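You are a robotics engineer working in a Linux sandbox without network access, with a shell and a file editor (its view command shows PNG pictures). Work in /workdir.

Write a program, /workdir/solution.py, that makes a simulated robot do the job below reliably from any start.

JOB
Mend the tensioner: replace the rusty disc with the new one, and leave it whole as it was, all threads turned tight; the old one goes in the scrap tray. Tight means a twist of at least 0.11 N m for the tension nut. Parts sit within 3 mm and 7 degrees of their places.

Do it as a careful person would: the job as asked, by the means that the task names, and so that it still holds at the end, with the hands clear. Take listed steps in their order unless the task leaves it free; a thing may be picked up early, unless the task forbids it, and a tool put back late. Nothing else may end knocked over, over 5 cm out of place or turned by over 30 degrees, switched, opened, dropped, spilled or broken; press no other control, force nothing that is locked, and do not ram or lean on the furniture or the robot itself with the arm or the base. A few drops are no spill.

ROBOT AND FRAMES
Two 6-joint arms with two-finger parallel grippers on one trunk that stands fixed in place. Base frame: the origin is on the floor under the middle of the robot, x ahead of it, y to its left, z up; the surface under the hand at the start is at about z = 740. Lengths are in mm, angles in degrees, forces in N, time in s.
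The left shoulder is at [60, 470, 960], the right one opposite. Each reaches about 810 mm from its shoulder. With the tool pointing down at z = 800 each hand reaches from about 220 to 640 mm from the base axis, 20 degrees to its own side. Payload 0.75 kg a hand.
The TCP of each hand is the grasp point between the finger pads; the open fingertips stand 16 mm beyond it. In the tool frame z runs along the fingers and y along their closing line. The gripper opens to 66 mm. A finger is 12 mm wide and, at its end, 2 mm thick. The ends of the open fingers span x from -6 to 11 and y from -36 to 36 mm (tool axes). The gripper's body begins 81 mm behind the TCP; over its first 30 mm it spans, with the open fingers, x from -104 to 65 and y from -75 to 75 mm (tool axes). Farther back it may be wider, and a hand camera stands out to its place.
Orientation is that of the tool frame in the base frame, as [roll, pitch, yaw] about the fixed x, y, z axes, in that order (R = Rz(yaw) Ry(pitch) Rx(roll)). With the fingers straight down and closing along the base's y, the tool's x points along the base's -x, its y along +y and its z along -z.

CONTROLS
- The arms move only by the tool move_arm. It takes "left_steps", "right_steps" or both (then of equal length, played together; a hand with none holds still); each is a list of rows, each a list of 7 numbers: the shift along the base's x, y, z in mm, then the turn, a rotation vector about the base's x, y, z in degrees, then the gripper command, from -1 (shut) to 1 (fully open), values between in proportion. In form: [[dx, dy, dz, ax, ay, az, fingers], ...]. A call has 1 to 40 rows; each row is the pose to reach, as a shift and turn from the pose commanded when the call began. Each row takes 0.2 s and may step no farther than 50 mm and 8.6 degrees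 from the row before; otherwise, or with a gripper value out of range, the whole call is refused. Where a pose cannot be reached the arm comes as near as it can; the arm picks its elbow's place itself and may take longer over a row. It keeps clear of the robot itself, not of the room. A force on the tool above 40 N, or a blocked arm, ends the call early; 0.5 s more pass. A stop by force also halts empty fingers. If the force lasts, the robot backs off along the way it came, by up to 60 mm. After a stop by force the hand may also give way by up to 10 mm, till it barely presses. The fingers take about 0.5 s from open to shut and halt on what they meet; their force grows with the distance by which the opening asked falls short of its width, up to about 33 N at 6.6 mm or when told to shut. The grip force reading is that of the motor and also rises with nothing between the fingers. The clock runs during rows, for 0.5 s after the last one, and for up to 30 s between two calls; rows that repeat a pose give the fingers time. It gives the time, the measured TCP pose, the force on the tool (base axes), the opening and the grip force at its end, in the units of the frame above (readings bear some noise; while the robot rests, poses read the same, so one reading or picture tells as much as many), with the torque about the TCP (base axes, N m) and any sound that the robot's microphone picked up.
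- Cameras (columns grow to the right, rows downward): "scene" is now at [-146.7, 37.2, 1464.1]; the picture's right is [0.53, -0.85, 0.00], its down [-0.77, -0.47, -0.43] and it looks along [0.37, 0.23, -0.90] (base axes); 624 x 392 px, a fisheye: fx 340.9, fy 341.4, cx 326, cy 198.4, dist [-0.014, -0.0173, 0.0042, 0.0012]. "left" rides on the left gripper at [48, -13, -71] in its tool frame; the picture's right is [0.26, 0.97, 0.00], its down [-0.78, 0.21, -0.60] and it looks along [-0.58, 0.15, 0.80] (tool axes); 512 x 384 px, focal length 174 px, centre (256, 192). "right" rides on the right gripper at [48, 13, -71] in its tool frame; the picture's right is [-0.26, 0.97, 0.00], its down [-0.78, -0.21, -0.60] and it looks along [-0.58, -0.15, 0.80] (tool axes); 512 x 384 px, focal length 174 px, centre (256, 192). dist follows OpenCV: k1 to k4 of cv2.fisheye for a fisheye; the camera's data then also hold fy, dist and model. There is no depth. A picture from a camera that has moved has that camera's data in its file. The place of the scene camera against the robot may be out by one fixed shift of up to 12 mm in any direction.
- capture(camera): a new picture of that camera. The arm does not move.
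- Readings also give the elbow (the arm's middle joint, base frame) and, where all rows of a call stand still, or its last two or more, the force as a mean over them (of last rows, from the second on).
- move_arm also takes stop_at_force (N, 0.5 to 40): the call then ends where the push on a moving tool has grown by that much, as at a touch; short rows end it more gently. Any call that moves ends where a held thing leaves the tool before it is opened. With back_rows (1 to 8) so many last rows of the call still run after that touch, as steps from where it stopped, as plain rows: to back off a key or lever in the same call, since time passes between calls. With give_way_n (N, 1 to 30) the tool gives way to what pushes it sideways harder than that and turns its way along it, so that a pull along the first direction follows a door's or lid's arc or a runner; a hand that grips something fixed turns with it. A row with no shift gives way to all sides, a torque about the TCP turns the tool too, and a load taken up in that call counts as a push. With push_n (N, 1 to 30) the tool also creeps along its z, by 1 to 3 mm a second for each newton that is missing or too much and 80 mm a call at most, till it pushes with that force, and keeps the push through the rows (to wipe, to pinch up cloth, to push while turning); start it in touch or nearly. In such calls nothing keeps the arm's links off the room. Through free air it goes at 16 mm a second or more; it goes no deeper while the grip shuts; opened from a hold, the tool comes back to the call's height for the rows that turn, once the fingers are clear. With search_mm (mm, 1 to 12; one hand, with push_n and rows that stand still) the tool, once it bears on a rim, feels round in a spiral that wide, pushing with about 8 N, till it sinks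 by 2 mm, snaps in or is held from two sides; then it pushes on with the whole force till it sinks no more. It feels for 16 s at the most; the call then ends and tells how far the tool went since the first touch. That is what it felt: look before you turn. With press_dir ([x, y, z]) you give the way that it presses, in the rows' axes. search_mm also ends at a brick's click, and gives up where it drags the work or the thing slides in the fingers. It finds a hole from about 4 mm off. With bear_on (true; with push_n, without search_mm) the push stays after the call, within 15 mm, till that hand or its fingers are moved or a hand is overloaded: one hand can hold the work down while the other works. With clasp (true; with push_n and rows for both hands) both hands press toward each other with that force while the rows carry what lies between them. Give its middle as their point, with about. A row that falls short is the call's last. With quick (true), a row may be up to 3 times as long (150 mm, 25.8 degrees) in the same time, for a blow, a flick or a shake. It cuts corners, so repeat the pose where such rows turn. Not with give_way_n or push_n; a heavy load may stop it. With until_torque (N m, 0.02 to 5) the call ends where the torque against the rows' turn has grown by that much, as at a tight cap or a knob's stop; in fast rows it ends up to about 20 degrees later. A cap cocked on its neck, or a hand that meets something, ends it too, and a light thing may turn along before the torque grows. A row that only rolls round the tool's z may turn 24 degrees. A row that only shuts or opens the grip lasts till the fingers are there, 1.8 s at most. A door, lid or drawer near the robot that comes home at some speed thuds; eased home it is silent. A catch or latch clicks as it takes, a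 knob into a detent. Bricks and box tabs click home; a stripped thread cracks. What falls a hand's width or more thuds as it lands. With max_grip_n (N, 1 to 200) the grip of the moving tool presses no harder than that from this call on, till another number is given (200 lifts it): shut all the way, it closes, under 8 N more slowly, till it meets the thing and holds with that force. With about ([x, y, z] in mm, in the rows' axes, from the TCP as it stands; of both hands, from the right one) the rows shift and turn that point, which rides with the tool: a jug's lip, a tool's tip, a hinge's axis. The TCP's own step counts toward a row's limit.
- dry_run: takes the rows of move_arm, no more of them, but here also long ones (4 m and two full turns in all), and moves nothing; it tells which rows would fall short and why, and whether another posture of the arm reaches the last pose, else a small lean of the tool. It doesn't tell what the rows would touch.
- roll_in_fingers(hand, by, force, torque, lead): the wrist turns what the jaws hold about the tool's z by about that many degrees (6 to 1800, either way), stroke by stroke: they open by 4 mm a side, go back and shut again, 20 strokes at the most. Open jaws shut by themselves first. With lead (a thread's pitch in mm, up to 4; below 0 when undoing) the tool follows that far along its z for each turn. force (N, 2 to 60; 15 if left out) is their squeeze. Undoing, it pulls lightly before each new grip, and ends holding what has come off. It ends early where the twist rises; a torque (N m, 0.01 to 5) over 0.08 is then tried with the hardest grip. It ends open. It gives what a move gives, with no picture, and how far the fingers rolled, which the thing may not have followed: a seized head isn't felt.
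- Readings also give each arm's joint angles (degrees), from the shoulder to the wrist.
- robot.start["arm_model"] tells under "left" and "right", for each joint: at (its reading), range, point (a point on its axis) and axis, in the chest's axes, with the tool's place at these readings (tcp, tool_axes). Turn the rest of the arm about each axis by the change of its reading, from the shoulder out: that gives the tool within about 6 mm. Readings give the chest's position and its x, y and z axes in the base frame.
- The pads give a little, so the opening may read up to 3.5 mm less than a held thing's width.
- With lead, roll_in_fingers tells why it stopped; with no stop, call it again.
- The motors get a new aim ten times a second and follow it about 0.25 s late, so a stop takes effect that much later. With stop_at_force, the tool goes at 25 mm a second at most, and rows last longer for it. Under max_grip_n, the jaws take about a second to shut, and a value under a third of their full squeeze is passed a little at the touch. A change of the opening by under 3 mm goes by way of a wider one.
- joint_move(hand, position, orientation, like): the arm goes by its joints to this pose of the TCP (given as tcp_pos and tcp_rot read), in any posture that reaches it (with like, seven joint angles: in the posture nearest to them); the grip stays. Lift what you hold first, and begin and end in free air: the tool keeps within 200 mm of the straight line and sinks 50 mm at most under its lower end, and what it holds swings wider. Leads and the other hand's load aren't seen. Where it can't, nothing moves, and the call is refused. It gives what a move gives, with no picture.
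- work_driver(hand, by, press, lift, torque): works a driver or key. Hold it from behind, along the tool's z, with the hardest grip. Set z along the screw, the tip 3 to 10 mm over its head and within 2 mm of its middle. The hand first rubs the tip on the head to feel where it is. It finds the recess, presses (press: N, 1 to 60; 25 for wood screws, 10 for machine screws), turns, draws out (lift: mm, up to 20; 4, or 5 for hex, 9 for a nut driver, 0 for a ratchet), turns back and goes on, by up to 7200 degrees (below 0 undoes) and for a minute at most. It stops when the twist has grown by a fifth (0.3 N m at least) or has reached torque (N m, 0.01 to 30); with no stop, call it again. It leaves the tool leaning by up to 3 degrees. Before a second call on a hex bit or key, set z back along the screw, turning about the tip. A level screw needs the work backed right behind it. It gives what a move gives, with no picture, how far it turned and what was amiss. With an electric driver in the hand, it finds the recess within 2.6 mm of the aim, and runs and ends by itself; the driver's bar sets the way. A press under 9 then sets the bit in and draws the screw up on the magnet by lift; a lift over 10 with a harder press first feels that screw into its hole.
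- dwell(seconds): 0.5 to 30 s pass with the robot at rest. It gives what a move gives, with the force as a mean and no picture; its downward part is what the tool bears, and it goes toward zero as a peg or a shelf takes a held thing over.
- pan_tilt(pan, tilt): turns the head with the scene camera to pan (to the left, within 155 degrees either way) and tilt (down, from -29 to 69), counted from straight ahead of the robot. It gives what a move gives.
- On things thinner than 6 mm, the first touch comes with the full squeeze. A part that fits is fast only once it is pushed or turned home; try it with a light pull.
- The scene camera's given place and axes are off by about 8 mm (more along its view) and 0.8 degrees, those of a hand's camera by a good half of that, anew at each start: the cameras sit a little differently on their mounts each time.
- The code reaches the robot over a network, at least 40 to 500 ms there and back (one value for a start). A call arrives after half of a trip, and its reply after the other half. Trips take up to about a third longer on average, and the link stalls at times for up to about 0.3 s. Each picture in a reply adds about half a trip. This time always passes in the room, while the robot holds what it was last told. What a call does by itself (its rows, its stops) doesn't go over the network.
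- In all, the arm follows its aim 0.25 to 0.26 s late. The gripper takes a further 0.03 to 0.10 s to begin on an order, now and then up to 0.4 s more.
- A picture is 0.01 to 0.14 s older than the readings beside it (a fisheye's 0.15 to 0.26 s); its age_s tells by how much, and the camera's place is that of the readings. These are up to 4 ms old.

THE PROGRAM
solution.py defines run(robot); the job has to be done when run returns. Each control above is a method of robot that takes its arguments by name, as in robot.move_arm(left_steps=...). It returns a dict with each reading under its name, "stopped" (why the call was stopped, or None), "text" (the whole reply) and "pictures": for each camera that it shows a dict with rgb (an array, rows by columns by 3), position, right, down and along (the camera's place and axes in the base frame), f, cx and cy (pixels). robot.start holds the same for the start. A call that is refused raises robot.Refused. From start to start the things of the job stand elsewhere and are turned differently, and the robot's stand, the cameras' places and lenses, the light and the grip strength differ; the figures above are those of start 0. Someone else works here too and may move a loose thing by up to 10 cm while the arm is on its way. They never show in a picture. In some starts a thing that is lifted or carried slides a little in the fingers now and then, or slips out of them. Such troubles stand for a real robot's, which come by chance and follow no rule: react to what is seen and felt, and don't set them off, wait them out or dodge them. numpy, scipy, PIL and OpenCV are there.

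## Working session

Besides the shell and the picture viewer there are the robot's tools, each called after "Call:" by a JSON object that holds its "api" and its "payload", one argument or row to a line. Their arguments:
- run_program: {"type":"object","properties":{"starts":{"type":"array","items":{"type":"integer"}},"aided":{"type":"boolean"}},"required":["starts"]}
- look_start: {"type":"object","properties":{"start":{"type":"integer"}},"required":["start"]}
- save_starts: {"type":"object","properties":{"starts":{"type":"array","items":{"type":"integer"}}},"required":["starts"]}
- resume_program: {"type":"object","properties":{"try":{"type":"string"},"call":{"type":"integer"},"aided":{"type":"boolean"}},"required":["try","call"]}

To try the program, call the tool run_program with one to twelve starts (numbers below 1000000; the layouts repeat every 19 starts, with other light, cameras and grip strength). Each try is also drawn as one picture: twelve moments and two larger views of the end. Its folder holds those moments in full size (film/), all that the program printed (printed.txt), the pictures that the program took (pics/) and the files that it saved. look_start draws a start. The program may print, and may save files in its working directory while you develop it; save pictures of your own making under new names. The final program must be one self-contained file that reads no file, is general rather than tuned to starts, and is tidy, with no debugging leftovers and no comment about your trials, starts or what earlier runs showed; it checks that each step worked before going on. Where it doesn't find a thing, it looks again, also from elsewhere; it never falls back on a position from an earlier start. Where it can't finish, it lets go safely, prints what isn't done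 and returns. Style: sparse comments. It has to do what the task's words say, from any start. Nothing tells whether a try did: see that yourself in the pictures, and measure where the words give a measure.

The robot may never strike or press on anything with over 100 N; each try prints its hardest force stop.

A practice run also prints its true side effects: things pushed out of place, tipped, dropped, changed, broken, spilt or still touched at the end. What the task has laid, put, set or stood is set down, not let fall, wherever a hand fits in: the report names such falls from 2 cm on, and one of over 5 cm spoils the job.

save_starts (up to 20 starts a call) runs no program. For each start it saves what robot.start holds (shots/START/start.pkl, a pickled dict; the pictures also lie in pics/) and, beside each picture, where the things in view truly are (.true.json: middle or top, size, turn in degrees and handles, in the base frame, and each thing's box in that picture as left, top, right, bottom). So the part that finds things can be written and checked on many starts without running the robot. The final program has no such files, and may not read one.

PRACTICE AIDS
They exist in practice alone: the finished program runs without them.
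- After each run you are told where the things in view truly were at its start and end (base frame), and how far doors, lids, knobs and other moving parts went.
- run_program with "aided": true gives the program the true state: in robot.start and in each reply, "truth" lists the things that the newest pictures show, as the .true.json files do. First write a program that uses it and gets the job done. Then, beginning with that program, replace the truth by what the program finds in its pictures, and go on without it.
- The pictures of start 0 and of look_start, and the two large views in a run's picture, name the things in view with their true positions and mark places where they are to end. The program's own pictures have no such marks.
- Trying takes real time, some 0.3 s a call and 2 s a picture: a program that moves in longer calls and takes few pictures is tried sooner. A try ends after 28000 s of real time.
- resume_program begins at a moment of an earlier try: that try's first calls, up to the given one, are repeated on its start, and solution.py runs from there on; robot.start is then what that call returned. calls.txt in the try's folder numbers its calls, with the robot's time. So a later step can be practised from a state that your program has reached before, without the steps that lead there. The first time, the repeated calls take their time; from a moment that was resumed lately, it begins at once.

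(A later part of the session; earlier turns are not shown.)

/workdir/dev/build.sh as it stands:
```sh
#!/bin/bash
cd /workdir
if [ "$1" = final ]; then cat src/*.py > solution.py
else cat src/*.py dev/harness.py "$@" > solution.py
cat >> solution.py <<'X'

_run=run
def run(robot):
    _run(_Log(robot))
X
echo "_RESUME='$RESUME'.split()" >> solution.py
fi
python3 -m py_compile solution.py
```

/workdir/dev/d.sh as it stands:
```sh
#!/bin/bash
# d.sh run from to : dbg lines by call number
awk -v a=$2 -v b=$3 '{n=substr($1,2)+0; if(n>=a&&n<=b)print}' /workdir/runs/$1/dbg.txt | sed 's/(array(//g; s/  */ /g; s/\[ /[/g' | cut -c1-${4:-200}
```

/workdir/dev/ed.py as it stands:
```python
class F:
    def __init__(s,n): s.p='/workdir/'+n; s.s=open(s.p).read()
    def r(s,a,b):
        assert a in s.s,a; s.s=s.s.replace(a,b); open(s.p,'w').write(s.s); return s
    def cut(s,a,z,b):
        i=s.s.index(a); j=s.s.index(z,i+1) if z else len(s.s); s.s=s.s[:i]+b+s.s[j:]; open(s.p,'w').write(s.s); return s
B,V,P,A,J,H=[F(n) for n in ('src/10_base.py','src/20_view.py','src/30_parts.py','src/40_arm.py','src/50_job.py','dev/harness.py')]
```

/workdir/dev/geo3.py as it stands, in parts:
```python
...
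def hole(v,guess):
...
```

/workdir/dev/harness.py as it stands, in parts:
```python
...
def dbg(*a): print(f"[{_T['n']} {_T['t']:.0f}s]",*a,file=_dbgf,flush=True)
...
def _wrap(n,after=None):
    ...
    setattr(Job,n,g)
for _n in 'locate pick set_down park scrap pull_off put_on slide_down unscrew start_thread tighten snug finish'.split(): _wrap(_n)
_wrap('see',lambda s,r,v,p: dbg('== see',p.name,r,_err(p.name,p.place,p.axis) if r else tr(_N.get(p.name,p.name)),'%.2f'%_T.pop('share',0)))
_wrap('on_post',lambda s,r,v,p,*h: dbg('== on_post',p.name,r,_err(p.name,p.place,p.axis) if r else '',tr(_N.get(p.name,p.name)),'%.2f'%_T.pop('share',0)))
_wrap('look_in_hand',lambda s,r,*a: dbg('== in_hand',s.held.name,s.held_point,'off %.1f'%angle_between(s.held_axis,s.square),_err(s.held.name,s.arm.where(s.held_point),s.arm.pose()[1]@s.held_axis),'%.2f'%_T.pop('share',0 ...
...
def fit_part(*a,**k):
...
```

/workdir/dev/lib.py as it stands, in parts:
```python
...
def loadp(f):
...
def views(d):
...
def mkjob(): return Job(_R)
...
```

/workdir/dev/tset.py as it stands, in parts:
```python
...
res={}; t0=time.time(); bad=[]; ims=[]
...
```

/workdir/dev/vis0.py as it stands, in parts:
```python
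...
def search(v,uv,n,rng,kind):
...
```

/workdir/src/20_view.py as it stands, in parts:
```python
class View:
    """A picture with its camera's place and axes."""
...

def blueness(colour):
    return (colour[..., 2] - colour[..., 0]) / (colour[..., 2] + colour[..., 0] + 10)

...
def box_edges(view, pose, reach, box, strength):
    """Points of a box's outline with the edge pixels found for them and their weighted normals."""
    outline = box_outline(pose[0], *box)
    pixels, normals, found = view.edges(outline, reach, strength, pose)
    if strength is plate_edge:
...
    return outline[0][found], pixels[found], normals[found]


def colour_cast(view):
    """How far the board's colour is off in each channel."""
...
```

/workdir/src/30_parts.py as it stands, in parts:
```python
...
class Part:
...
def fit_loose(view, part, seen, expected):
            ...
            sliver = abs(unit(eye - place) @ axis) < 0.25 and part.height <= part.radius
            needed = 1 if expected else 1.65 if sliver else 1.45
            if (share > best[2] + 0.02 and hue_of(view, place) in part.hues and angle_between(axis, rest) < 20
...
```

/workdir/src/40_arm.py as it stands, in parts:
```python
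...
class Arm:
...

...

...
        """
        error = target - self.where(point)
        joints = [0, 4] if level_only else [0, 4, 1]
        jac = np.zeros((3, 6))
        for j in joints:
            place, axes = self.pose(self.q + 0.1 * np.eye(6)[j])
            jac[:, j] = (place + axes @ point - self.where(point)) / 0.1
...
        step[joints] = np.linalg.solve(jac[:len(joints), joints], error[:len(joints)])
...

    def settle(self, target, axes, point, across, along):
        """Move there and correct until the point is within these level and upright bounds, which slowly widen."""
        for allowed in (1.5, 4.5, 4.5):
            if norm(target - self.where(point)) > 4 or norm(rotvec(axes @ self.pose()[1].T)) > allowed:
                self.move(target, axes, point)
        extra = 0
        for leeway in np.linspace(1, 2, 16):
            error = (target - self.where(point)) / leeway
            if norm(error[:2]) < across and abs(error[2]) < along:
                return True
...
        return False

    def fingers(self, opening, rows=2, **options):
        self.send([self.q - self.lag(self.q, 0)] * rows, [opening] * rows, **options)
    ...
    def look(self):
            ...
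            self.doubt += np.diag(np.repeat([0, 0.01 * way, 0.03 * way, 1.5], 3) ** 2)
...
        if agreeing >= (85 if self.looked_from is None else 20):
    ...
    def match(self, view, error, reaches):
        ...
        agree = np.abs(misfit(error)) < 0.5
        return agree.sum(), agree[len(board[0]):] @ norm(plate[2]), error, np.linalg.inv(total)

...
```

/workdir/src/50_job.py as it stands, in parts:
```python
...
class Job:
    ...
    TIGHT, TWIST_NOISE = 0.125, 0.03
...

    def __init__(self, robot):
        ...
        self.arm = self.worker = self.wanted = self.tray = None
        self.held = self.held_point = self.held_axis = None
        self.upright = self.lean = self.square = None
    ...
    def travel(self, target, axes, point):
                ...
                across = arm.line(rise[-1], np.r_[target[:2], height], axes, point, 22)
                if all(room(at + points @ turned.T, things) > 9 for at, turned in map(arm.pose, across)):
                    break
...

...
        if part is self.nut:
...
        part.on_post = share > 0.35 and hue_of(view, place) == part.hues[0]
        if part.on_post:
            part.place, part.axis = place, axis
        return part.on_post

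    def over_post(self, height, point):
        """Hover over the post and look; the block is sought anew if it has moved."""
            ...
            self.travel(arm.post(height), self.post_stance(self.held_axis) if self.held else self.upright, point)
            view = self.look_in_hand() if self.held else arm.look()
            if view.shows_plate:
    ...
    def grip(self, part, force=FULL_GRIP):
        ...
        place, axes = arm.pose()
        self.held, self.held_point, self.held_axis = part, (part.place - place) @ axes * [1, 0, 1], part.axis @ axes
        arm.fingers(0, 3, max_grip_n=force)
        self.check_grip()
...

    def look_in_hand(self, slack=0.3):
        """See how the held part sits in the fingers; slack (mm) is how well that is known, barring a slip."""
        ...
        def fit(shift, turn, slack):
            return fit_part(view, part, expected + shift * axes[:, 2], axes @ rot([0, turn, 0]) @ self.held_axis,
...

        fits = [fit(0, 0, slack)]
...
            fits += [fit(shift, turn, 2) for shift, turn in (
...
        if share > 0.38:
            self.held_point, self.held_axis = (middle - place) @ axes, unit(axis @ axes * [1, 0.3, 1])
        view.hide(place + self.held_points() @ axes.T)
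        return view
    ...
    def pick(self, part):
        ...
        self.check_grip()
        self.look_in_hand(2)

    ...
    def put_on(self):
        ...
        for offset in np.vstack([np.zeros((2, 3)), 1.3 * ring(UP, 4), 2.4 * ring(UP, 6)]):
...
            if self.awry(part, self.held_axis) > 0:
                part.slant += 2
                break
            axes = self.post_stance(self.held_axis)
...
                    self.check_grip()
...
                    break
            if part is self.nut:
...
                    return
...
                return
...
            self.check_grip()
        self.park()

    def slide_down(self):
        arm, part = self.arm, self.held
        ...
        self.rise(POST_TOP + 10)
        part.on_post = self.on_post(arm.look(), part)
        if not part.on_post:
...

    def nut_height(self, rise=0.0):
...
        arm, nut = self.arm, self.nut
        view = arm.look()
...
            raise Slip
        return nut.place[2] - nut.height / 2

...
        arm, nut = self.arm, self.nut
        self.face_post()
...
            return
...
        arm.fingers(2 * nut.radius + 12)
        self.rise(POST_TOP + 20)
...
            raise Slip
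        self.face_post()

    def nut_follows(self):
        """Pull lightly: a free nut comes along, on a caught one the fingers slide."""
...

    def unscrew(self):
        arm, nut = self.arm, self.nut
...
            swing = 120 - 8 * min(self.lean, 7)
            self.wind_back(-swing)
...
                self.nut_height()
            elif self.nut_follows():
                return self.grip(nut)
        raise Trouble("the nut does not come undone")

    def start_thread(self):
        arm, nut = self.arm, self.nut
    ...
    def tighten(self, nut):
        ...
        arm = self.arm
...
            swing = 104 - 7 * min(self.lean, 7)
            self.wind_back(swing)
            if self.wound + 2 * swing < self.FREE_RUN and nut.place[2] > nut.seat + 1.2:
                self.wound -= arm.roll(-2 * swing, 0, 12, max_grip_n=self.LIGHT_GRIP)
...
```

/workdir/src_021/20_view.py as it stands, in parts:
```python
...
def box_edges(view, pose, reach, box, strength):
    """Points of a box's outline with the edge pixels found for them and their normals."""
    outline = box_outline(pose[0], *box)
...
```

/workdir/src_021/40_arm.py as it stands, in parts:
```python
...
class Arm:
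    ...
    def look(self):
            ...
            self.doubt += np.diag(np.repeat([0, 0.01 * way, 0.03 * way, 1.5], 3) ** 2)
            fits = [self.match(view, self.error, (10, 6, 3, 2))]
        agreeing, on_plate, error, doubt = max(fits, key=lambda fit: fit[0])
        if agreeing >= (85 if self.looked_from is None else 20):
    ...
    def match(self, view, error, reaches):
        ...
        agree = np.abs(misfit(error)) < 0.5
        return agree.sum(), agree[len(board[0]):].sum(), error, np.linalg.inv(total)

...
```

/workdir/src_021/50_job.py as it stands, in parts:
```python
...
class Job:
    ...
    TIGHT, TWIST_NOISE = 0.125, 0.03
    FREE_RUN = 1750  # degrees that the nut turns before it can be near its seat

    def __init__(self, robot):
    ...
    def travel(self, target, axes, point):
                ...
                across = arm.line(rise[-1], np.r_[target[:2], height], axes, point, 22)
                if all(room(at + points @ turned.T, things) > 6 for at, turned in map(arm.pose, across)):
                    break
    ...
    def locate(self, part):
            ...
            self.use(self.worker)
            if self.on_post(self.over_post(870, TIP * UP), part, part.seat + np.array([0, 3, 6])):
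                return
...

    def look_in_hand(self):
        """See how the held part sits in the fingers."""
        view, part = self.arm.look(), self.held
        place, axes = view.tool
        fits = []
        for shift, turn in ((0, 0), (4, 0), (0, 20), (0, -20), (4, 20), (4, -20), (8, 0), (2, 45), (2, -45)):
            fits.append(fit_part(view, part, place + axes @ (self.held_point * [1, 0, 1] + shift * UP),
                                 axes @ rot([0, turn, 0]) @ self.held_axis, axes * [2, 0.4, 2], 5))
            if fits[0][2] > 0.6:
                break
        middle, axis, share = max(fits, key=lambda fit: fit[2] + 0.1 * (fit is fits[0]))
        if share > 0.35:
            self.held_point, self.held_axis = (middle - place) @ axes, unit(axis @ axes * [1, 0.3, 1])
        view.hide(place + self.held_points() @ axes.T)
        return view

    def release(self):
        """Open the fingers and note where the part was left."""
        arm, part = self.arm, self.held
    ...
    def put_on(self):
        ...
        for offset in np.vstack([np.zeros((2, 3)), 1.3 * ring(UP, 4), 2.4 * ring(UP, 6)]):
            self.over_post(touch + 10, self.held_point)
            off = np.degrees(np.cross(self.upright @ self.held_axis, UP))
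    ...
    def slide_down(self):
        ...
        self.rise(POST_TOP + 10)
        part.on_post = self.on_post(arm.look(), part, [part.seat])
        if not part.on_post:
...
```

```bash
cd /workdir && cat > /tmp/e.py <<'X'
exec(open('/workdir/dev/ed.py').read())
A.cut("    def nudge(","    def fingers",'''    def nudge(self, target, point, level_only, extra):
        """A small correction of position by the joints that do it most cleanly.

        A joint that sticks is owed an extra push, which is given back for the next nudge.
        """
        error = target - self.where(point)
        joints = [0, 4] if level_only else [0, 4, 1]
        jac = np.zeros((3, 6))
        for j in joints:
            place, axes = self.pose(self.q + 0.1 * np.eye(6)[j])
            jac[:, j] = (place + axes @ point - self.where(point)) / 0.1
        before, step = self.q, np.zeros(6)
        step[joints] = np.linalg.solve(jac[:len(joints), joints], error[:len(joints)])
        extra = extra * (extra * step > 0)
        self.follow([before + np.clip(step + extra, -1.5, 1.5)], learn=False)
        return np.clip(extra + 0.5 * step, -0.25, 0.25) * ((self.q - before) * step < 0.25 * step ** 2)

    def settle(self, target, axes, point, across, along):
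        """Move there and correct until the point is within these level and upright bounds, which slowly widen."""
        for allowed in (1.5, 4.5, 4.5):
            if norm(target - self.where(point)) > 4 or norm(rotvec(axes @ self.pose()[1].T)) > allowed:
                self.move(target, axes, point)
        extra = 0
        for leeway in np.linspace(1, 2, 16):
            error = (target - self.where(point)) / leeway
            if norm(error[:2]) < across and abs(error[2]) < along:
                return True
            extra = self.nudge(target, point, abs(error[2]) < 0.8 * along, extra)
        return False

''')
# plate: near sides count a little; a second, wider search
V.cut('''    outline = box_outline(pose[0], *box)
    if strength is plate_edge''','''def colour_cast''','''    outline = box_outline(pose[0], *box)
    pixels, normals, found = view.edges(outline, reach, strength, pose)
    if strength is plate_edge:
        normals[outline[2][:, 2] < -0.02] *= 0.25  # shadow blurs the plate's lower edges
    return outline[0][found], pixels[found], normals[found]


''')
V.r("with the edge pixels found for them and their normals.","with the edge pixels found for them and their weighted normals.")
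A.r('''            fits = [self.match(view, self.error, (10, 6, 3, 2))]
        agreeing, on_plate, error, doubt = max(fits, key=lambda fit: fit[0])''','''            fits = [self.match(view, self.error, reaches) for reaches in ((10, 6, 3, 2), (18, 10, 6, 3, 2))]
        agreeing, on_plate, error, doubt = max(fits, key=lambda fit: fit[0] + 6 * (fit is fits[0]))''')
A.r("agree[len(board[0]):].sum(), error","agree[len(board[0]):] @ norm(plate[2]), error")
J.cut("        fits = [fit(0, 0, slack)]\n","            self.held_point, self.held_axis = (middle",'''        fits = [fit(0, 0, slack)]
        if norm(fits[0][0] - expected) > 0.8 + slack or fits[0][2] < 0.25 + 0.1 * slack:
            fits += [fit(shift, turn, 2) for shift, turn in (
                (0, 0), (4, 0), (0, 15), (0, -15), (4, 15), (4, -15), (8, 0), (2, 35), (2, -35))]
        middle, axis, share = max(fits, key=lambda each: each[2] - 0.01 * norm(each[0] - expected)
                                  - 0.01 * min(15, angle_between(each[1] @ axes, self.held_axis)))
        if share > 0.38:
''')
J.r("axes * [slack, 0.4, slack], 2.5 * slack)","axes * [slack, 0.4, slack], 2 * slack)")
J.r("things) > 6 for at","things) > 9 for at")
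J.cut("    def on_post(","    def over_post",'''    def on_post(self, view, part, guesses=()):
        """Whether the picture shows the part on the post; the nut is sought along it or near these places."""
        place, axis, share = self.worker.post(part.seat), UP, 1
        if part is self.nut:
            guesses = guesses or [(place + rise * UP, 0.7) for rise in (0, 3, 6)]
            place, axis, share = max((fit_part(view, part, guess, UP, np.diag([slack, slack, 2]), 2.2 * slack)
                                      for guess, slack in guesses), key=lambda fit: fit[2])
        part.on_post = share > 0.35 and hue_of(view, place) == part.hues[0]
        if part.on_post:
            part.place, part.axis = place, axis
        return part.on_post

''')
J.r(", part, part.seat + np.array([0, 3, 6]))",", part)").r("self.on_post(arm.look(), part, [part.seat])","self.on_post(arm.look(), part)")
J.cut('''            self.over_post(touch + 10, self.held_point)''','''    def slide_down''','''            self.over_post(touch + 13, self.held_point)
            if self.awry(part, self.held_axis) > 0:
                part.slant += 2
                break
            axes = self.post_stance(self.held_axis)
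            arm.settle(arm.post(touch + 5.5) + offset, axes, self.held_point, 1.5, 2.5)
            arm.settle(arm.post(touch + 3) + offset, axes, self.held_point, 0.45, 1.3)
            for depth in (3.5, 4.5):
                if arm.where(self.held_point)[2] > touch + (1.3 if part is self.nut else -2.5):
                    arm.move(arm.post(touch - depth) + offset, arm.pose()[1], self.held_point, 1.5, False)
                    self.check_grip()
                *beside, above = arm.where(self.held_point) - arm.post(touch)
                glanced_off = norm(beside) > 2.2 + norm(offset) / 3
                if glanced_off:
                    break
            if not glanced_off and self.start_thread() if part is self.nut else above < -2.5 and self.slide_down():
                return
            arm.move(arm.where(self.held_point) * [1, 1, 0] + (touch + 13) * UP, axes, self.held_point, 3, False)
            self.check_grip()
        self.park()

''')
J.r('''            if not glanced_off and self.start_thread() if part is self.nut else above < -2.5 and self.slide_down():
                return
''','''            if part is self.nut:
                if not glanced_off and self.start_thread():
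                    return
            elif above < -2.5 and self.slide_down():
                return
''')
J.cut("    def nut_height(","    def nut_follows",'''    def nut_height(self, rise=0.0):
        """How high the nut's underside is, after the fingers that hold it have risen by so much."""
        arm, nut = self.arm, self.nut
        view = arm.look()
        guesses = [(arm.post(nut.place[2]), 0.7), (np.r_[arm.where(nut.hold)[:2], nut.place[2] + rise], 2)]
        if not self.on_post(view, nut, guesses):
            raise Slip
        return nut.place[2] - nut.height / 2

    def draw_near(self):
        """Ease the block a little toward the shoulder, by its nut, if the hand cannot stand upright at it."""
        arm, nut = self.arm, self.nut
        self.face_post()
        place = arm.post(nut.place[2])
        goal = place + unit((arm.shoulder() - place) * [1, 1, 0]) * (2.1 * self.lean + 7)
        goal[:2] *= min(1, self.MOST_SHIFT / norm(goal[:2]))
        if self.lean < 1.5 or norm(goal - place) < 8 or nut.place[2] > nut.seat + 3:
            return
        self.wind_back(0)
        arm.fingers(0, 3, max_grip_n=self.FULL_GRIP)
        axes = arm.pose()[1]
        for target in (place + 8 * UP, goal + 8 * UP, goal - UP):
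            arm.move(target, axes, nut.hold, 2.5, False)
        arm.error[9:11] = arm.where(nut.hold)[:2]
        arm.fingers(2 * nut.radius + 12)
        self.rise(POST_TOP + 20)
        if not self.on_post(self.over_post(POST_TOP + 25, TIP * UP), nut):
            raise Slip
        self.face_post()

''')
J.cut("    def unscrew(","    def start_thread",'''    def unscrew(self):
        arm, nut = self.arm, self.nut
        for stroke in range(30):
            self.draw_near()
            swing = 120 - 8 * min(self.lean, 7)
            self.wind_back(-swing)
            self.wound -= arm.roll(2 * swing, 0, 16, max_grip_n=self.LIGHT_GRIP if stroke else self.FIRM_GRIP)
            if nut.place[2] - nut.height / 2 < POST_TOP - (2.5 if -self.wound > self.FREE_RUN else 0.7):
                self.nut_height()
            elif self.nut_follows():
                return self.grip(nut)
        raise Trouble("the nut does not come undone")

''')
J.r('''        swing = 104 - 7 * min(self.lean, 7)
        for _ in range(int(1800 / swing)):
''','''        for _ in range(30):
            self.draw_near()
            swing = 104 - 7 * min(self.lean, 7)
''')
J.r('''    FREE_RUN = 1750  # degrees that the nut turns before it can be near its seat
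''','''    FREE_RUN = 1750  # degrees that the nut surely turns between its seat and the thread's end
    MOST_SHIFT = 28
''')
H.r("_wrap('on_post',lambda s,r,v,p,h:","_wrap('on_post',lambda s,r,v,p,*h:").r("tighten snug finish","tighten snug finish")
X
python3 /tmp/e.py && dev/build.sh && python3 dev/mkset.py 021 023 >/dev/null && python3 dev/tset.py | grep -v "rusty" | cut -c1-130 | grep -E "^\(|None|bad"
```

```text
('new disc', np.False_, np.False_) 36 / 36 med [1.1  0.51 1.04 0.91 1.  ] max [2.54 1.65 4.  ] min [0.69 0.94]
('new disc', np.False_, np.True_) 48 / 48 med [0.7  0.5  0.6  0.95 1.  ] max [2.2  2.23 1.38] min [0.74 0.89]
('new disc', np.True_, np.False_) 77 / 77 med [1.34 0.78 0.48 0.86 0.94] max [3.99 1.76 3.84] min [0.61 0.61]
('new disc', np.True_, np.True_) 35 / 36 med [1.41 0.5  1.   0.74 0.78] max [2.79 1.37 2.05] min [0.56 0.44]
('spring cup', np.False_, np.False_) 50 / 50 med [1.55 1.19 2.22 0.7  1.  ] max [ 5.23  7.26 83.61] min [0.5  0.94]
('spring cup', np.False_, np.True_) 57 / 57 med [0.66 0.61 1.79 0.91 1.  ] max [3.52 2.36 6.67] min [0.58 0.97]
('tension nut', np.False_, np.False_) 64 / 64 med [0.94 0.49 0.81 0.9  1.  ] max [2.1  1.64 3.6 ] min [0.7 1. ]
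('tension nut', np.False_, np.True_) 62 / 62 med [0.64 0.4  0.66 0.89 1.  ] max [2.58 1.74 2.68] min [0.64 1.  ]
('tension nut', np.True_, np.False_) 7 / 8 med [  1.93   1.13 163.69   0.57   0.56] max [  3.17   1.49 164.93] min [0.5  0.44]
('tension nut', np.True_, np.True_) 1 / 3 med [  1.4    1.69 175.35   0.5    0.75] max [  1.4    1.69 175.35] min [0.5  0.75]
('tension spring', np.False_, np.False_) 51 / 52 med [1.09 0.48 2.67 0.8  1.  ] max [ 3.6   1.27 92.82] min [0.48 0.96]
('tension spring', np.False_, np.True_) 57 / 58 med [0.91 0.61 1.58 0.8  1.  ] max [2.11 2.01 7.99] min [0.5  0.89]
021_start5 146 tension spring False False None
023_start8 127 new disc True True None
023_start8 335 tension nut True True None
40 bad 36.74666690826416
```

```bash
cd /workdir && sed -i 's/needed = 1 if expected/needed = 0.85 if expected/' src/30_parts.py && cat > dev/thand.py <<'X'
# in-hand fits from saved views: as they were, and with the prior put off as by a slip
exec(open('/workdir/dev/lib.py').read())
job=mkjob(); P={p.name:p for p in job.parts}; res={}
class FA: pass
for d in sorted(sum([glob.glob('/workdir/runs/'+a+'_start*') for a in sys.argv[1:]],[])):
    prev=None
    for x in loadp(d+'/views.pkl'):
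        v=View.__new__(View); v.__dict__.update(x)
        k=0 if not v.held else (prev or 0)+1; prev=k
        if k!=2 or v.held[0]=='rusty disc' or norm(v.tool[0][:2]-v.block[:2])>15: continue
        v.rgb=v.rgb.astype(np.float32); m=v.mask.copy()
        for name,(dx,dz,tu) in dict(same=(0,0,0),z3=(0,3,0),x3=(3,0,0),t12=(0,0,12),z5t20=(0,5,-20)).items():
            v.mask=m.copy(); job.arm=FA(); job.arm.look=lambda:v
            job.held=P[v.held[0]]; job.held_point=v.held[1]-[dx,0,dz]; job.held_axis=rot([0,tu,0])@v.held[2]
            job.look_in_hand(); e=job.held_point-v.held[1]
            res.setdefault((v.held[0],name),[]).append((abs(e[0]),abs(e[2]),angle_between(job.held_axis,v.held[2])))
for k,r in res.items(): r=np.array(r); print(k,len(r),'med',np.median(r,0),'max',r.max(0))
X
export OMP_NUM_THREADS=1 OPENBLAS_NUM_THREADS=1; (python3 dev/tneg.py | tail -8;  python3 dev/tset.py off | grep -E "None") & python3 dev/thand.py 021 023; wait
```

```text
('new disc', 'same') 18 med [0.05 0.08 0.25] max [0.12 0.38 0.58]
('new disc', 'z3') 18 med [0.59 2.14 0.2 ] max [1.43 3.   2.77]
('new disc', 'x3') 18 med [0.52 0.79 0.52] max [3.   3.76 1.91]
('new disc', 't12') 18 med [ 0.05  0.06 11.74] max [ 1.38  1.89 12.  ]
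('new disc', 'z5t20') 18 med [0.13 0.6  1.4 ] max [ 0.43  5.   20.  ]
('spring cup', 'same') 19 med [0.04 0.13 0.22] max [0.14 0.32 0.58]
('spring cup', 'z3') 19 med [0.74 2.48 0.14] max [0.92 3.   1.71]
('spring cup', 'x3') 19 med [0.2  0.74 1.19] max [0.67 1.64 2.94]
('spring cup', 't12') 19 med [ 0.14  0.04 11.79] max [ 0.29  0.14 11.91]
('spring cup', 'z5t20') 19 med [0.17 0.52 2.1 ] max [ 1.02  1.65 16.33]
('tension spring', 'same') 23 med [0.04 0.01 0.14] max [2.89 3.63 7.85]
('tension spring', 'z3') 23 med [0.99 2.81 0.94] max [ 3.35  4.02 42.97]
('tension spring', 'x3') 23 med [3.23 4.27 3.66] max [ 5.93  7.29 40.56]
('tension spring', 't12') 23 med [ 0.31  0.71 12.  ] max [ 3.77  7.4  43.5 ]
('tension spring', 'z5t20') 23 med [ 0.32  2.89 20.  ] max [ 2.91  5.   24.71]
('tension nut', 'same') 18 med [0.03 0.15 0.35] max [0.13 0.29 0.79]
('tension nut', 'z3') 18 med [0.31 1.21 0.3 ] max [0.82 3.   1.3 ]
('tension nut', 'x3') 18 med [0.61 1.06 0.47] max [2.39 2.97 4.27]
('tension nut', 't12') 18 med [ 0.12  0.08 11.63] max [ 0.7   1.27 12.  ]
('tension nut', 'z5t20') 18 med [0.18 0.54 0.79] max [ 0.66  5.   20.13]
021_start28 163 tension spring [  53.01 -183.93  757.  ] [-0.02 -0.99  0.15] 0.53 0.83
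1 of 802
023_start8 335 tension nut True True None
023_start8 369 tension nut True False None
023_start8 382 tension nut True True None
```

```bash
cd /workdir && cat > /tmp/t.py <<'X'
exec(open('/workdir/dev/lib.py').read())
job=mkjob(); P={p.name:p for p in job.parts}; res={}
def drift(before, after, pixel, half):
    old, new = (cv2.getRectSubPix(np.log(view.rgb.mean(-1) + 25), (2 * size + 1,) * 2, tuple(pixel.round()))
                for view, size in ((before, half), (after, half + 6)))
    old, new = (patch - cv2.GaussianBlur(patch, (0, 0), 3) for patch in (old, new))
    _, likeness, _, peak = cv2.minMaxLoc(cv2.matchTemplate(new, old, cv2.TM_CCOEFF_NORMED))
    return norm(np.subtract(peak, 6)),likeness
for d in sorted(sum([glob.glob('/workdir/runs/'+a+'_start*') for a in sys.argv[1:]],[])):
    ref=None
    for x in loadp(d+'/views.pkl'):
        v=View.__new__(View); v.__dict__.update(x)
        if not v.held: ref=None; continue
        v.rgb=v.rgb.astype(np.float32)
        if ref is None: ref=v; k=0; continue
        k+=1
        if k>1: continue
        p=P[v.held[0]]; px=v.project(v.tool[0]+v.tool[1]@(v.held[1]+p.hole[1]*v.held[2]))
        res.setdefault(p.name,[]).append(drift(ref,v,px,int(2*p.hole[0]+5)))
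for k,r in res.items(): print(k,*['%.1f/%.2f'%a for a in sorted(r,key=lambda a:a[1]-a[0])][:14],len(r))
X
python3 /tmp/t.py 021 023
```

```text
tension nut 2.2/0.80 0.0/0.71 0.0/0.76 0.0/0.76 0.0/0.76 0.0/0.83 0.0/0.84 0.0/0.85 0.0/0.86 0.0/0.86 0.0/0.87 0.0/0.87 0.0/0.88 0.0/0.89 38
tension spring 1.0/0.58 1.0/0.73 0.0/0.48 0.0/0.53 0.0/0.57 0.0/0.58 0.0/0.58 0.0/0.59 0.0/0.59 0.0/0.60 0.0/0.61 0.0/0.64 0.0/0.64 0.0/0.65 43
spring cup 3.0/0.30 2.2/0.26 2.0/0.48 1.4/0.37 1.4/0.44 1.0/0.33 1.0/0.48 1.0/0.56 1.0/0.58 1.0/0.65 1.0/0.72 1.0/0.75 1.0/0.86 0.0/0.27 39
rusty disc 1.0/0.79 1.0/0.85 0.0/0.74 0.0/0.74 0.0/0.75 0.0/0.77 0.0/0.80 0.0/0.81 0.0/0.83 0.0/0.87 0.0/0.88 0.0/0.88 0.0/0.88 0.0/0.89 23
new disc 6.7/0.19 6.7/0.22 6.3/0.21 2.2/0.34 2.0/0.37 1.0/0.67 0.0/0.33 0.0/0.43 0.0/0.66 0.0/0.68 0.0/0.76 0.0/0.76 0.0/0.77 0.0/0.79 33
```

```bash
cd /workdir && cat > /tmp/e.py <<'X'
exec(open('/workdir/dev/ed.py').read())
V.r('''def blueness(''','''def unmoved(before, after, pixel, half):
    """Whether two pictures show the same pattern at the same place round a pixel."""
    old, new = (cv2.getRectSubPix(np.log(view.rgb.mean(-1) + 25), (2 * size + 1,) * 2, tuple(pixel.round()))
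                for view, size in ((before, half), (after, half + 6)))
    old, new = (patch - cv2.GaussianBlur(patch, (0, 0), 3) for patch in (old, new))
    _, likeness, _, peak = cv2.minMaxLoc(cv2.matchTemplate(new, old, cv2.TM_CCOEFF_NORMED))
    return likeness > 0.35 and norm(np.subtract(peak, 6)) < 1.2


def blueness(''')
J.cut("    def look_in_hand","        view.hide(place + self.held_points()",'''    def look_in_hand(self):
        """See how the held part sits in the fingers, anew if it has slid."""
        view, part = self.arm.look(), self.held
        place, axes = view.tool
        expected = place + axes @ (self.held_point * [1, 0, 1])
        hole = view.project(expected + part.hole[1] * axes @ self.held_axis)
        if self.held_view is None or not unmoved(self.held_view, view, hole, int(2 * part.hole[0] + 5)):
            fits = []
            for shift, turn in ((0, 0), (4, 0), (0, 20), (0, -20), (4, 20), (4, -20), (8, 0), (2, 45), (2, -45)):
                fits.append(fit_part(view, part, expected + shift * axes[:, 2],
                                     axes @ rot([0, turn, 0]) @ self.held_axis, axes * [2, 0.4, 2], 4))
                if fits[0][2] > 0.55:
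                    break
            middle, axis, share = max(fits, key=lambda fit: fit[2] + 0.15 * (fit is fits[0]))
            if share > 0.35:
                self.held_point, self.held_axis = (middle - place) @ axes, unit(axis @ axes * [1, 0.3, 1])
                self.held_view = view
''')
J.r("self.look_in_hand(2)","self.look_in_hand()")
J.r("self.held = self.held_point = self.held_axis = None","self.held = self.held_point = self.held_axis = self.held_view = None")
J.r('''        self.held, self.held_point, self.held_axis = part, (part.place - place) @ axes * [1, 0, 1], part.axis @ axes
''','''        self.held, self.held_view = part, None
        self.held_point, self.held_axis = (part.place - place) @ axes * [1, 0, 1], part.axis @ axes
''')
H.r("tighten snug finish","tighten snug finish")
X
python3 /tmp/e.py && dev/build.sh
```

```text
(no output)
```

Call:
{"api": "run_program", "payload": {
  "starts": [9,17,8,36,47,21,26,34],
  "aided": true
}}

```text
start 9: the program ran to its end; ended at 762 s after 454 calls; force stops 11, the hardest at 40 N; side effects: none; picture: runs/024_start9/film.png
truly, at the start (base frame, mm): disc middle [345.0, 97.0, 753.0], turned 2.0 degrees; spring cup middle [440.0, -10.0, 814.0], turned -90.0 degrees; tension nut middle [440.0, -10.0, 843.0], turned -90.0 degrees; rusty disc middle [440.0, -10.0, 803.0], turned -90.0 degrees; scrap top [440.0, -145.0, 752.0], turned -90.0 degrees; tensioner block middle [440.0, -10.0, 795.0], turned -90.0 degrees; service board middle [410.0, -10.0, 744.0], turned -90.0 degrees; scrap tray middle [440.0, -145.0, 759.0], turned -90.0 degrees; embroidery hoop middle [604.0, 189.0, 744.0], turned -20.0 degrees; lint roller middle [560.0, 410.0, 766.0], turned -85.0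 degrees
truly, at the end (base frame, mm): disc middle [419.0, -26.0, 803.0], turned -2.0 degrees; tension nut middle [419.0, -26.0, 843.0], turned -21.0 degrees; rusty disc middle [441.0, -143.0, 757.0], turned -70.0 degrees; scrap top [440.0, -145.0, 752.0], turned -90.0 degrees; lint roller middle [560.0, 410.0, 766.0], turned -85.0 degrees; scrap tray middle [440.0, -145.0, 759.0], turned -90.0 degrees; sponge middle [650.0, 360.0, 756.0]; embroidery hoop middle [604.0, 189.0, 744.0], turned -20.0 degrees
The tensioner is mended, its nut tight at 0.23 N m, the rusty disc in the tray.

start 17: the program ran to its end; ended at 699 s after 379 calls; force stops 1, the hardest at 40 N; side effects: none; picture: runs/024_start17/film.png
truly, at the start (base frame, mm): disc middle [484.0, 123.0, 753.0], turned 60.0 degrees; spring cup middle [490.0, -60.0, 814.0], turned -90.0 degrees; tension nut middle [490.0, -60.0, 843.0], turned -90.0 degrees; rusty disc middle [490.0, -60.0, 803.0], turned -90.0 degrees; scrap top [490.0, -195.0, 752.0], turned -90.0 degrees; scrap tray middle [490.0, -195.0, 759.0], turned -90.0 degrees; tensioner block middle [490.0, -60.0, 795.0], turned -90.0 degrees; service board middle [460.0, -60.0, 744.0], turned -90.0 degrees
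truly, at the end (base frame, mm): disc middle [459.0, -86.0, 803.0], turned 31.0 degrees; spring cup middle [459.0, -86.0, 814.0], turned -94.0 degrees; tension spring middle [458.0, -86.0, 826.0], turned -3.0 degrees; tension nut middle [459.0, -86.0, 843.0], turned 84.0 degrees; rusty disc middle [491.0, -195.0, 757.0], turned -74.0 degrees; scrap top [491.0, -196.0, 752.0], turned -90.0 degrees; scrap tray middle [491.0, -196.0, 759.0], turned -90.0 degrees; lint roller middle [610.0, 360.0, 766.0], turned -85.0 degrees; tensioner block middle [459.0, -86.0, 795.0], turned -83.0 degrees
The tensioner is mended, its nut tight at 0.20 N m, the rusty disc in the tray.

start 8: the program ran to its end; ended at 700 s after 351 calls; force stops 0; side effects: none; picture: runs/024_start8/film.png
truly, at the start (base frame, mm): disc middle [407.0, 135.0, 751.0], turned 40.0 degrees; spring cup middle [340.0, -60.0, 814.0], turned -90.0 degrees; tension spring middle [340.0, -60.0, 826.0], turned -90.0 degrees; tension nut middle [340.0, -60.0, 843.0], turned -90.0 degrees; rusty disc middle [340.0, -60.0, 803.0], turned -90.0 degrees; scrap top [340.0, -195.0, 752.0], turned -90.0 degrees; tensioner block middle [340.0, -60.0, 795.0], turned -90.0 degrees; service board middle [310.0, -60.0, 744.0], turned -90.0 degrees; embroidery hoop middle [504.0, 139.0, 744.0], turned -20.0 degrees; lint roller middle [460.0, 360.0, 766.0], turned -85.0 degrees; scrap tray middle [340.0, -195.0, 759.0], turned -90.0 degrees; sponge middle [550.0, 310.0, 756.0]; tensioner leaflet middle [630.0, -135.0, 873.0], turned -90.0 degrees; embroidery hoop middle [673.0, 152.0, 744.0], turned 40.0 degrees
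truly, at the end (base frame, mm): disc middle [342.0, -62.0, 803.0], turned 64.0 degrees; tension spring middle [341.0, -61.0, 826.0], turned 30.0 degrees; tension nut middle [342.0, -61.0, 843.0], turned -146.0 degrees; rusty disc middle [339.0, -196.0, 757.0], turned -101.0 degrees; scrap top [341.0, -195.0, 752.0], turned -90.0 degrees; lint roller middle [460.0, 360.0, 766.0], turned -85.0 degrees; scrap tray middle [341.0, -195.0, 759.0], turned -90.0 degrees; sponge middle [550.0, 310.0, 756.0]; linen square middle [593.0, -573.0, 753.0], its own corners [[459.0, -440.0, 753.0], [467.0, -697.0, 759.0], [710.0, -698.0, 753.0], [704.0, -442.0, 759.0]], 100% lying open; wool pressing mat middle [590.0, -570.0, 746.0], turned -90.0 degrees; embroidery hoop middle [504.0, 139.0, 744.0], turned -20.0 degrees; tensioner block middle [342.0, -61.0, 795.0], turned -90.0 degrees; folded fabric middle [670.0, 390.0, 748.0], turned -87.0 degrees; service board middle [311.0, -60.0, 744.0], turned -90.0 degrees; tensioner leaflet middle [630.0, -135.0, 873.0], turned -90.0 degrees
The tensioner is mended, its nut tight at 0.19 N m, the rusty disc in the tray.

start 36: the program ran to its end; ended at 703 s after 395 calls; force stops 1, the hardest at 40 N; side effects: none; picture: runs/024_start36/film.png
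truly, at the start (base frame, mm): disc middle [484.0, 123.0, 753.0], turned 60.0 degrees; spring cup middle [490.0, -60.0, 814.0], turned -90.0 degrees; tension nut middle [490.0, -60.0, 843.0], turned -90.0 degrees; rusty disc middle [490.0, -60.0, 803.0], turned -90.0 degrees; scrap top [490.0, -195.0, 752.0], turned -90.0 degrees; tensioner block middle [490.0, -60.0, 795.0], turned -90.0 degrees; service board middle [460.0, -60.0, 744.0], turned -90.0 degrees; scrap tray middle [490.0, -195.0, 759.0], turned -90.0 degrees; embroidery hoop middle [654.0, 138.0, 744.0], turned -20.0 degrees; lint roller middle [610.0, 360.0, 766.0], turned -85.0 degrees
truly, at the end (base frame, mm): disc middle [459.0, -84.0, 803.0], turned 32.0 degrees; spring cup middle [459.0, -84.0, 814.0], turned -84.0 degrees; tension spring middle [458.0, -85.0, 826.0], turned 5.0 degrees; tension nut middle [459.0, -84.0, 843.0], turned -176.0 degrees; rusty disc middle [489.0, -196.0, 757.0], turned -77.0 degrees; scrap top [490.0, -195.0, 752.0], turned -90.0 degrees; scrap tray middle [490.0, -195.0, 759.0], turned -90.0 degrees; lint roller middle [610.0, 360.0, 766.0], turned -85.0 degrees; tensioner block middle [459.0, -84.0, 795.0], turned -87.0 degrees
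The tensioner is mended, its nut tight at 0.22 N m, the rusty disc in the tray.

start 47: the program ran to its end; ended at 793 s after 410 calls; force stops 10, the hardest at 40 N; side effects: none; picture: runs/024_start47/film.png
truly, at the start (base frame, mm): disc middle [345.0, 97.0, 753.0], turned 2.0 degrees; spring cup middle [440.0, -10.0, 814.0], turned -90.0 degrees; tension spring middle [440.0, -10.0, 826.0], turned -90.0 degrees; tension nut middle [440.0, -10.0, 843.0], turned -90.0 degrees; rusty disc middle [440.0, -10.0, 803.0], turned -90.0 degrees; scrap top [440.0, -145.0, 752.0], turned -90.0 degrees; scrap tray middle [440.0, -145.0, 759.0], turned -90.0 degrees; tensioner block middle [440.0, -10.0, 795.0], turned -90.0 degrees; service board middle [410.0, -10.0, 744.0], turned -90.0 degrees; embroidery hoop middle [604.0, 189.0, 744.0], turned -20.0 degrees; lint roller middle [560.0, 410.0, 766.0], turned -85.0 degrees; sponge middle [650.0, 360.0, 756.0]; tensioner leaflet middle [730.0, -85.0, 873.0], turned -90.0 degrees
truly, at the end (base frame, mm): disc middle [416.0, -34.0, 803.0], turned -16.0 degrees; spring cup middle [416.0, -34.0, 814.0], turned -89.0 degrees; tension spring middle [417.0, -34.0, 826.0], turned -101.0 degrees; tension nut middle [416.0, -33.0, 843.0], turned 24.0 degrees; rusty disc middle [441.0, -144.0, 757.0], turned -93.0 degrees; scrap top [440.0, -145.0, 752.0], turned -90.0 degrees; lint roller middle [560.0, 410.0, 766.0], turned -85.0 degrees; scrap tray middle [440.0, -145.0, 759.0], turned -90.0 degrees; sponge middle [650.0, 360.0, 756.0]; embroidery hoop middle [604.0, 189.0, 744.0], turned -20.0 degrees
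The tensioner is mended, its nut tight at 0.21 N m, the rusty disc in the tray.

start 21: the program ran to its end; ended at 626 s after 360 calls; force stops 0; side effects: none; picture: runs/024_start21/film.png
truly, at the start (base frame, mm): disc middle [419.0, 26.0, 750.0], turned -169.0 degrees; spring cup middle [340.0, -60.0, 814.0], turned -90.0 degrees; tension spring middle [340.0, -60.0, 826.0], turned -90.0 degrees; tension nut middle [340.0, -60.0, 843.0], turned -90.0 degrees; rusty disc middle [340.0, -60.0, 803.0], turned -90.0 degrees; scrap top [340.0, -195.0, 752.0], turned -90.0 degrees; tensioner block middle [340.0, -60.0, 795.0], turned -90.0 degrees; service board middle [310.0, -60.0, 744.0], turned -90.0 degrees; embroidery hoop middle [504.0, 139.0, 744.0], turned -20.0 degrees; scrap tray middle [340.0, -195.0, 759.0], turned -90.0 degrees; lint roller middle [460.0, 360.0, 766.0], turned -85.0 degrees; sponge middle [550.0, 310.0, 756.0]; tensioner leaflet middle [630.0, -135.0, 873.0], turned -90.0 degrees; embroidery hoop middle [673.0, 152.0, 744.0], turned 40.0 degrees
truly, at the end (base frame, mm): disc middle [339.0, -66.0, 803.0], turned -156.0 degrees; spring cup middle [339.0, -65.0, 814.0], turned -93.0 degrees; tension spring middle [339.0, -65.0, 826.0], turned 37.0 degrees; tension nut middle [338.0, -66.0, 843.0], turned -141.0 degrees; rusty disc middle [340.0, -194.0, 757.0], turned -101.0 degrees; scrap top [340.0, -195.0, 752.0], turned -90.0 degrees; lint roller middle [460.0, 360.0, 766.0], turned -85.0 degrees; scrap tray middle [340.0, -195.0, 759.0], turned -90.0 degrees; sponge middle [550.0, 310.0, 756.0]; linen square middle [593.0, -573.0, 753.0], its own corners [[459.0, -440.0, 753.0], [467.0, -697.0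, 759.0], [710.0, -698.0, 753.0], [704.0, -442.0, 759.0]], 100% lying open; wool pressing mat middle [590.0, -570.0, 746.0], turned -90.0 degrees; embroidery hoop middle [504.0, 139.0, 744.0], turned -20.0 degrees; tensioner block middle [338.0, -66.0, 795.0], turned -92.0 degrees; tensioner leaflet middle [630.0, -135.0, 873.0], turned -90.0 degrees; service board middle [310.0, -60.0, 744.0], turned -90.0 degrees; folded fabric middle [670.0, 390.0, 748.0], turned -87.0 degrees
The tensioner is mended, its nut tight at 0.21 N m, the rusty disc in the tray.

start 26: the program ran to its end; ended at 709 s after 412 calls; force stops 2, the hardest at 40 N; side effects: none; picture: runs/024_start26/film.png
truly, at the start (base frame, mm): disc middle [470.0, 47.0, 750.0], turned -163.0 degrees; spring cup middle [390.0, -10.0, 814.0], turned -90.0 degrees; tension spring middle [390.0, -10.0, 826.0], turned -90.0 degrees; tension nut middle [390.0, -10.0, 843.0], turned -90.0 degrees; rusty disc middle [390.0, -10.0, 803.0], turned -90.0 degrees; scrap top [390.0, -145.0, 752.0], turned -90.0 degrees; tensioner block middle [390.0, -10.0, 795.0], turned -90.0 degrees; scrap tray middle [390.0, -145.0, 759.0], turned -90.0 degrees; service board middle [360.0, -10.0, 744.0], turned -90.0 degrees; embroidery hoop middle [554.0, 189.0, 744.0], turned -20.0 degrees; lint roller middle [510.0, 410.0, 766.0], turned -85.0 degrees; sponge middle [600.0, 360.0, 756.0]; tensioner leaflet middle [680.0, -85.0, 873.0], turned -90.0 degrees; embroidery hoop middle [723.0, 203.0, 744.0], turned 40.0 degrees
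truly, at the end (base frame, mm): disc middle [384.0, -17.0, 803.0], turned 119.0 degrees; spring cup middle [384.0, -17.0, 814.0], turned -88.0 degrees; tension spring middle [384.0, -17.0, 826.0], turned -106.0 degrees; tension nut middle [384.0, -17.0, 843.0], turned 93.0 degrees; rusty disc middle [389.0, -145.0, 757.0], turned -103.0 degrees; scrap top [390.0, -145.0, 752.0], turned -90.0 degrees; lint roller middle [510.0, 410.0, 766.0], turned -85.0 degrees; scrap tray middle [390.0, -145.0, 759.0], turned -90.0 degrees; sponge middle [600.0, 360.0, 756.0]; embroidery hoop middle [554.0, 189.0, 744.0], turned -20.0 degrees; linen square middle [643.0, -523.0, 753.0], its own corners [[509.0, -390.0, 753.0], [517.0, -647.0, 759.0], [760.0, -648.0, 753.0], [754.0, -392.0, 759.0]], 100% lying open; wool pressing mat middle [640.0, -520.0, 746.0], turned -90.0 degrees
The tensioner is mended, its nut tight at 0.17 N m, the rusty disc in the tray.

start 34: the program ran to its end; ended at 699 s after 329 calls; force stops 0; side effects: none; picture: runs/024_start34/film.png
truly, at the start (base frame, mm): disc middle [413.0, 147.0, 752.0], turned -38.0 degrees; spring cup middle [340.0, 40.0, 814.0], turned -90.0 degrees; tension spring middle [340.0, 40.0, 826.0], turned -90.0 degrees; tension nut middle [340.0, 40.0, 843.0], turned -90.0 degrees; rusty disc middle [340.0, 40.0, 803.0], turned -90.0 degrees; scrap top [340.0, -95.0, 752.0], turned -90.0 degrees; scrap tray middle [340.0, -95.0, 759.0], turned -90.0 degrees; tensioner block middle [340.0, 40.0, 795.0], turned -90.0 degrees; embroidery hoop middle [504.0, 239.0, 744.0], turned -20.0 degrees; service board middle [310.0, 40.0, 744.0], turned -90.0 degrees; lint roller middle [460.0, 460.0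, 766.0], turned -85.0 degrees; tensioner leaflet middle [630.0, -35.0, 873.0], turned -90.0 degrees; sponge middle [550.0, 410.0, 756.0]; embroidery hoop middle [673.0, 253.0, 744.0], turned 40.0 degrees
truly, at the end (base frame, mm): disc middle [341.0, 42.0, 803.0], turned -91.0 degrees; spring cup middle [341.0, 42.0, 814.0], turned -46.0 degrees; tension nut middle [341.0, 42.0, 843.0], turned -146.0 degrees; rusty disc middle [340.0, -94.0, 757.0], turned -97.0 degrees; scrap top [340.0, -95.0, 752.0], turned -90.0 degrees; lint roller middle [460.0, 460.0, 766.0], turned -85.0 degrees; sponge middle [550.0, 410.0, 756.0]; embroidery hoop middle [504.0, 239.0, 744.0], turned -20.0 degrees; linen square middle [593.0, -473.0, 753.0], its own corners [[459.0, -340.0, 753.0], [467.0, -597.0, 759.0], [710.0, -598.0, 753.0], [704.0, -342.0, 759.0]], 100% lying open; wool pressing mat middle [590.0, -470.0, 746.0], turned -90.0 degrees; scrap tray middle [340.0, -95.0, 759.0], turned -90.0 degrees; folded fabric middle [670.0, 490.0, 748.0], turned -87.0 degrees; tensioner block middle [341.0, 42.0, 795.0], turned -91.0 degrees
The tensioner is mended, its nut tight at 0.19 N m, the rusty disc in the tray.
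```

```bash
cd /workdir; dev/sum.sh 024 | sed 's/!the force on the/!F/g'; python3 dev/moved.py 024 | head; cat > dev/blk.py <<'X'
import re,sys,glob
for d in sorted(sum([glob.glob('/workdir/runs/'+a+'*') for a in sys.argv[1:]],[])):
    last=(0,0); o=[]
    for l in open(d+'/dbg.txt'):
        m=re.search(r'^\[(\d+).* look .*block.*\(array\(\[(.*?)\]\), (\S+),',l)
        if m:
            p=[float(x) for x in m[2].split(',')]
            if abs(p[0]-last[0])+abs(p[1]-last[1])>3: o.append('%s:(%d,%d)'%(m[1],p[0],p[1])); last=p
    print(d[-11:],*o)
X
python3 dev/blk.py 024; dev/d.sh 024_start17 12 24 250 | sed 's/dq.*F /F /; s/shift.*tilt/tilt/' | cut -c1-170
```

```text
024_start17: offN9 !F@17 parkN72 offS82 parkS90 offC97 parkC107 offR116 scrapR125 pickD132 parkD153 pickD161 onD176 slide184 pickC190 onC199 slide204 pickS211 onS219 slide230 pickN235 pickN238 onN251 start_thread262 tighten266 snug306 snug331 snug357
024_start21: offN9 parkN58 offS65 parkS75 offC84 parkC95 offR104 scrapR115 pickD122 onD130 slide144 pickC150 onC168 slide179 pickS184 onS198 slide207 pickN215 onN225 start_thread229 tighten233 snug273 snug306 snug341
024_start26: offN9 parkN74 offS82 parkS91 offC98 parkC107 offR114 scrapR126 pickD133 !F@147 parkD148 !F@150 pickD158 onD198 slide205 pickC212 onC225 slide231 pickS236 onS256 slide261 pickN269 onN278 start_thread287 tighten291 snug326 snug361 snug390
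024_start34: offN9 parkN55 offS62 parkS71 offC78 parkC86 offR93 scrapR105 pickD113 onD125 slide132 pickC138 pickC141 onC152 slide161 pickS166 onS175 slide187 pickN193 onN201 start_thread209 tighten213 snug247 snug276 snug310
024_start36: offN9 !F@17 parkN79 offS89 parkS101 offC109 parkC118 offR125 scrapR135 pickD142 parkD160 pickD167 locateD173 pickD177 parkD189 pickD196 onD207 slide212 pickC219 onC227 slide236 pickS242 onS254 slide259 pickN268 onN277 start_thread285 tighten289 snug324 snug351 snug377
024_start47: offN9 !F@19 !F@21 !F@23 !F@44 !F@46 !F@63 !F@65 !F@78 !F@80 parkN129 offS136 parkS150 offC157 parkC165 offR172 scrapR183 pickD190 onD208 slide215 pickC221 onC230 slide236 !F@240 pickS247 onS259 slide270 pickN276 onN285 start_thread291 tighten295 snug334 snug364 snug392
024_start8: offN9 parkN55 offS64 parkS72 offC83 parkC92 offR101 scrapR110 pickD117 parkD130 pickD139 onD151 slide158 pickC164 onC180 slide188 pickS194 onS207 slide217 pickN225 onN233 start_thread243 tighten247 snug281 snug310 snug337
024_start9: offN9 !F@19 !F@21 !F@34 !F@36 !F@50 !F@52 !F@73 !F@91 ##SLIP:unscrew101 locateN104 offN106 parkN116 offS125 parkS133 offC140 parkC153 offR162 scrapR172 pickD181 onD189 slide195 pickC201 onC215 slide264 pickS273 pickS276 onS288 slide302 !F@304 pickN311 onN323 start_thread333 !F@334 tighten338 !F@370 snug386 snug411 snug437
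024_start17 191 192 tension nut [ 390. -180.  756.] [ 402. -152.  756.] dist 87
024_start34 139 140 spring cup [381. 200. 754.] [353. 191. 754.] dist 56
024_start36 171 172 disc [390.  51. 753.] [479.  35. 753.] dist 96
024_start17 22:(-13,-13) 31:(-16,-15) 40:(-20,-17) 44:(-23,-21) 51:(-26,-22) 64:(-29,-24) 266:(-32,-25)
024_start21 47:(-3,-1) 258:(-2,-5)
024_start26 31:(-2,-2) 58:(-5,-4) 321:(-6,-7)
024_start34
024_start36 22:(-13,-13) 36:(-23,-17) 299:(-26,-18) 306:(-28,-20) 322:(-30,-23)
024_start47 27:(-4,-5) 50:(-6,-7) 69:(-11,-11) 84:(-16,-15) 300:(-20,-17) 322:(-21,-21) 389:(-23,-24)
/024_start8
/024_start9 25:(-2,-4) 40:(-7,-10) 56:(-12,-13) 92:(-18,-13) 101:(-16,-10) 338:(-13,-11) 376:(-20,-15)
[12 21s] look right 131/44.99999999961502 tcp [0.91 0.56 882.81] tilt [5.33 5. ] gap 43.9 block [0.23 -0.02 -0.15] [0., 0., 795.]), -90.0, 0)
[12 21s] == on_post tension nut True err [-0.7 0.2 0.7] tilt 0/0 [0., 0., 843.]), -90.0, 0) 0.75
[12 21s] >> unscrew
[14 24s] mv r 2 tcp [0.5 0.4 849.9] err [0.4 0.6 -1.4] F [-6.8, -6.3, -3.5] g 43.9
[16 27s] mv r 4 tcp [-1.5 -3.1 849.8] err [-1.7 -2.9 -9.4] F [22.8, 20.2, -0.3] g 30.7
[17 29s] ! move_arm stopped in row 5 (right hand): the force on the tool passed its limit at 40 N (the readings are from after the stop); the commanded pose is now the me
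[17 29s] mv r 9 tcp [-4.1 -4.6 850.2] err [11. 10.2 -9. ] F [-23.2, -21.2, -0.9] g 30.7
[18 30s] ! joint_move None ['stops so far: 1, the hardest at 40 N']
[19 32s] ! move_arm None ['stops so far: 1, the hardest at 40 N']
[19 32s] mv r 6 tcp [-12.5 -13. 850.1] err [2.6 1.9 -0.1] F [3.1, 2.2, 0.0] g 30.6
[20 33s] ! move_arm None ['stops so far: 1, the hardest at 40 N']
[21 35s] ! move_arm None ['stops so far: 1, the hardest at 40 N']
[21 35s] mv r 3 tcp [-11.9 -12.3 878.3] err [1. 1. 1.2] F [7.7, 6.8, 0.7] g 44.7
[22 35s] look right 139/45.999999999609244 tcp [-12.94 -12.49 878.23] tilt [5.09 4.95] gap 44.7 block [-13.07 -13.35 0.48] [-13., -13., 795.]), -89.0, 0)
[22 35s] == on_post tension nut True err [-0.9 -0.2 0.5] tilt 0/0 [-13., -13., 843.]), -90.0, 0) 0.69
[23 37s] ! move_arm None ['stops so far: 1, the hardest at 40 N']
[24 39s] ! move_arm None ['stops so far: 1, the hardest at 40 N']
[24 39s] mv r 2 tcp [-13.1 -13.7 850. ] err [-0.2 0.4 -1. ] F [15.5, 15.9, 1.9] g 44.7
```

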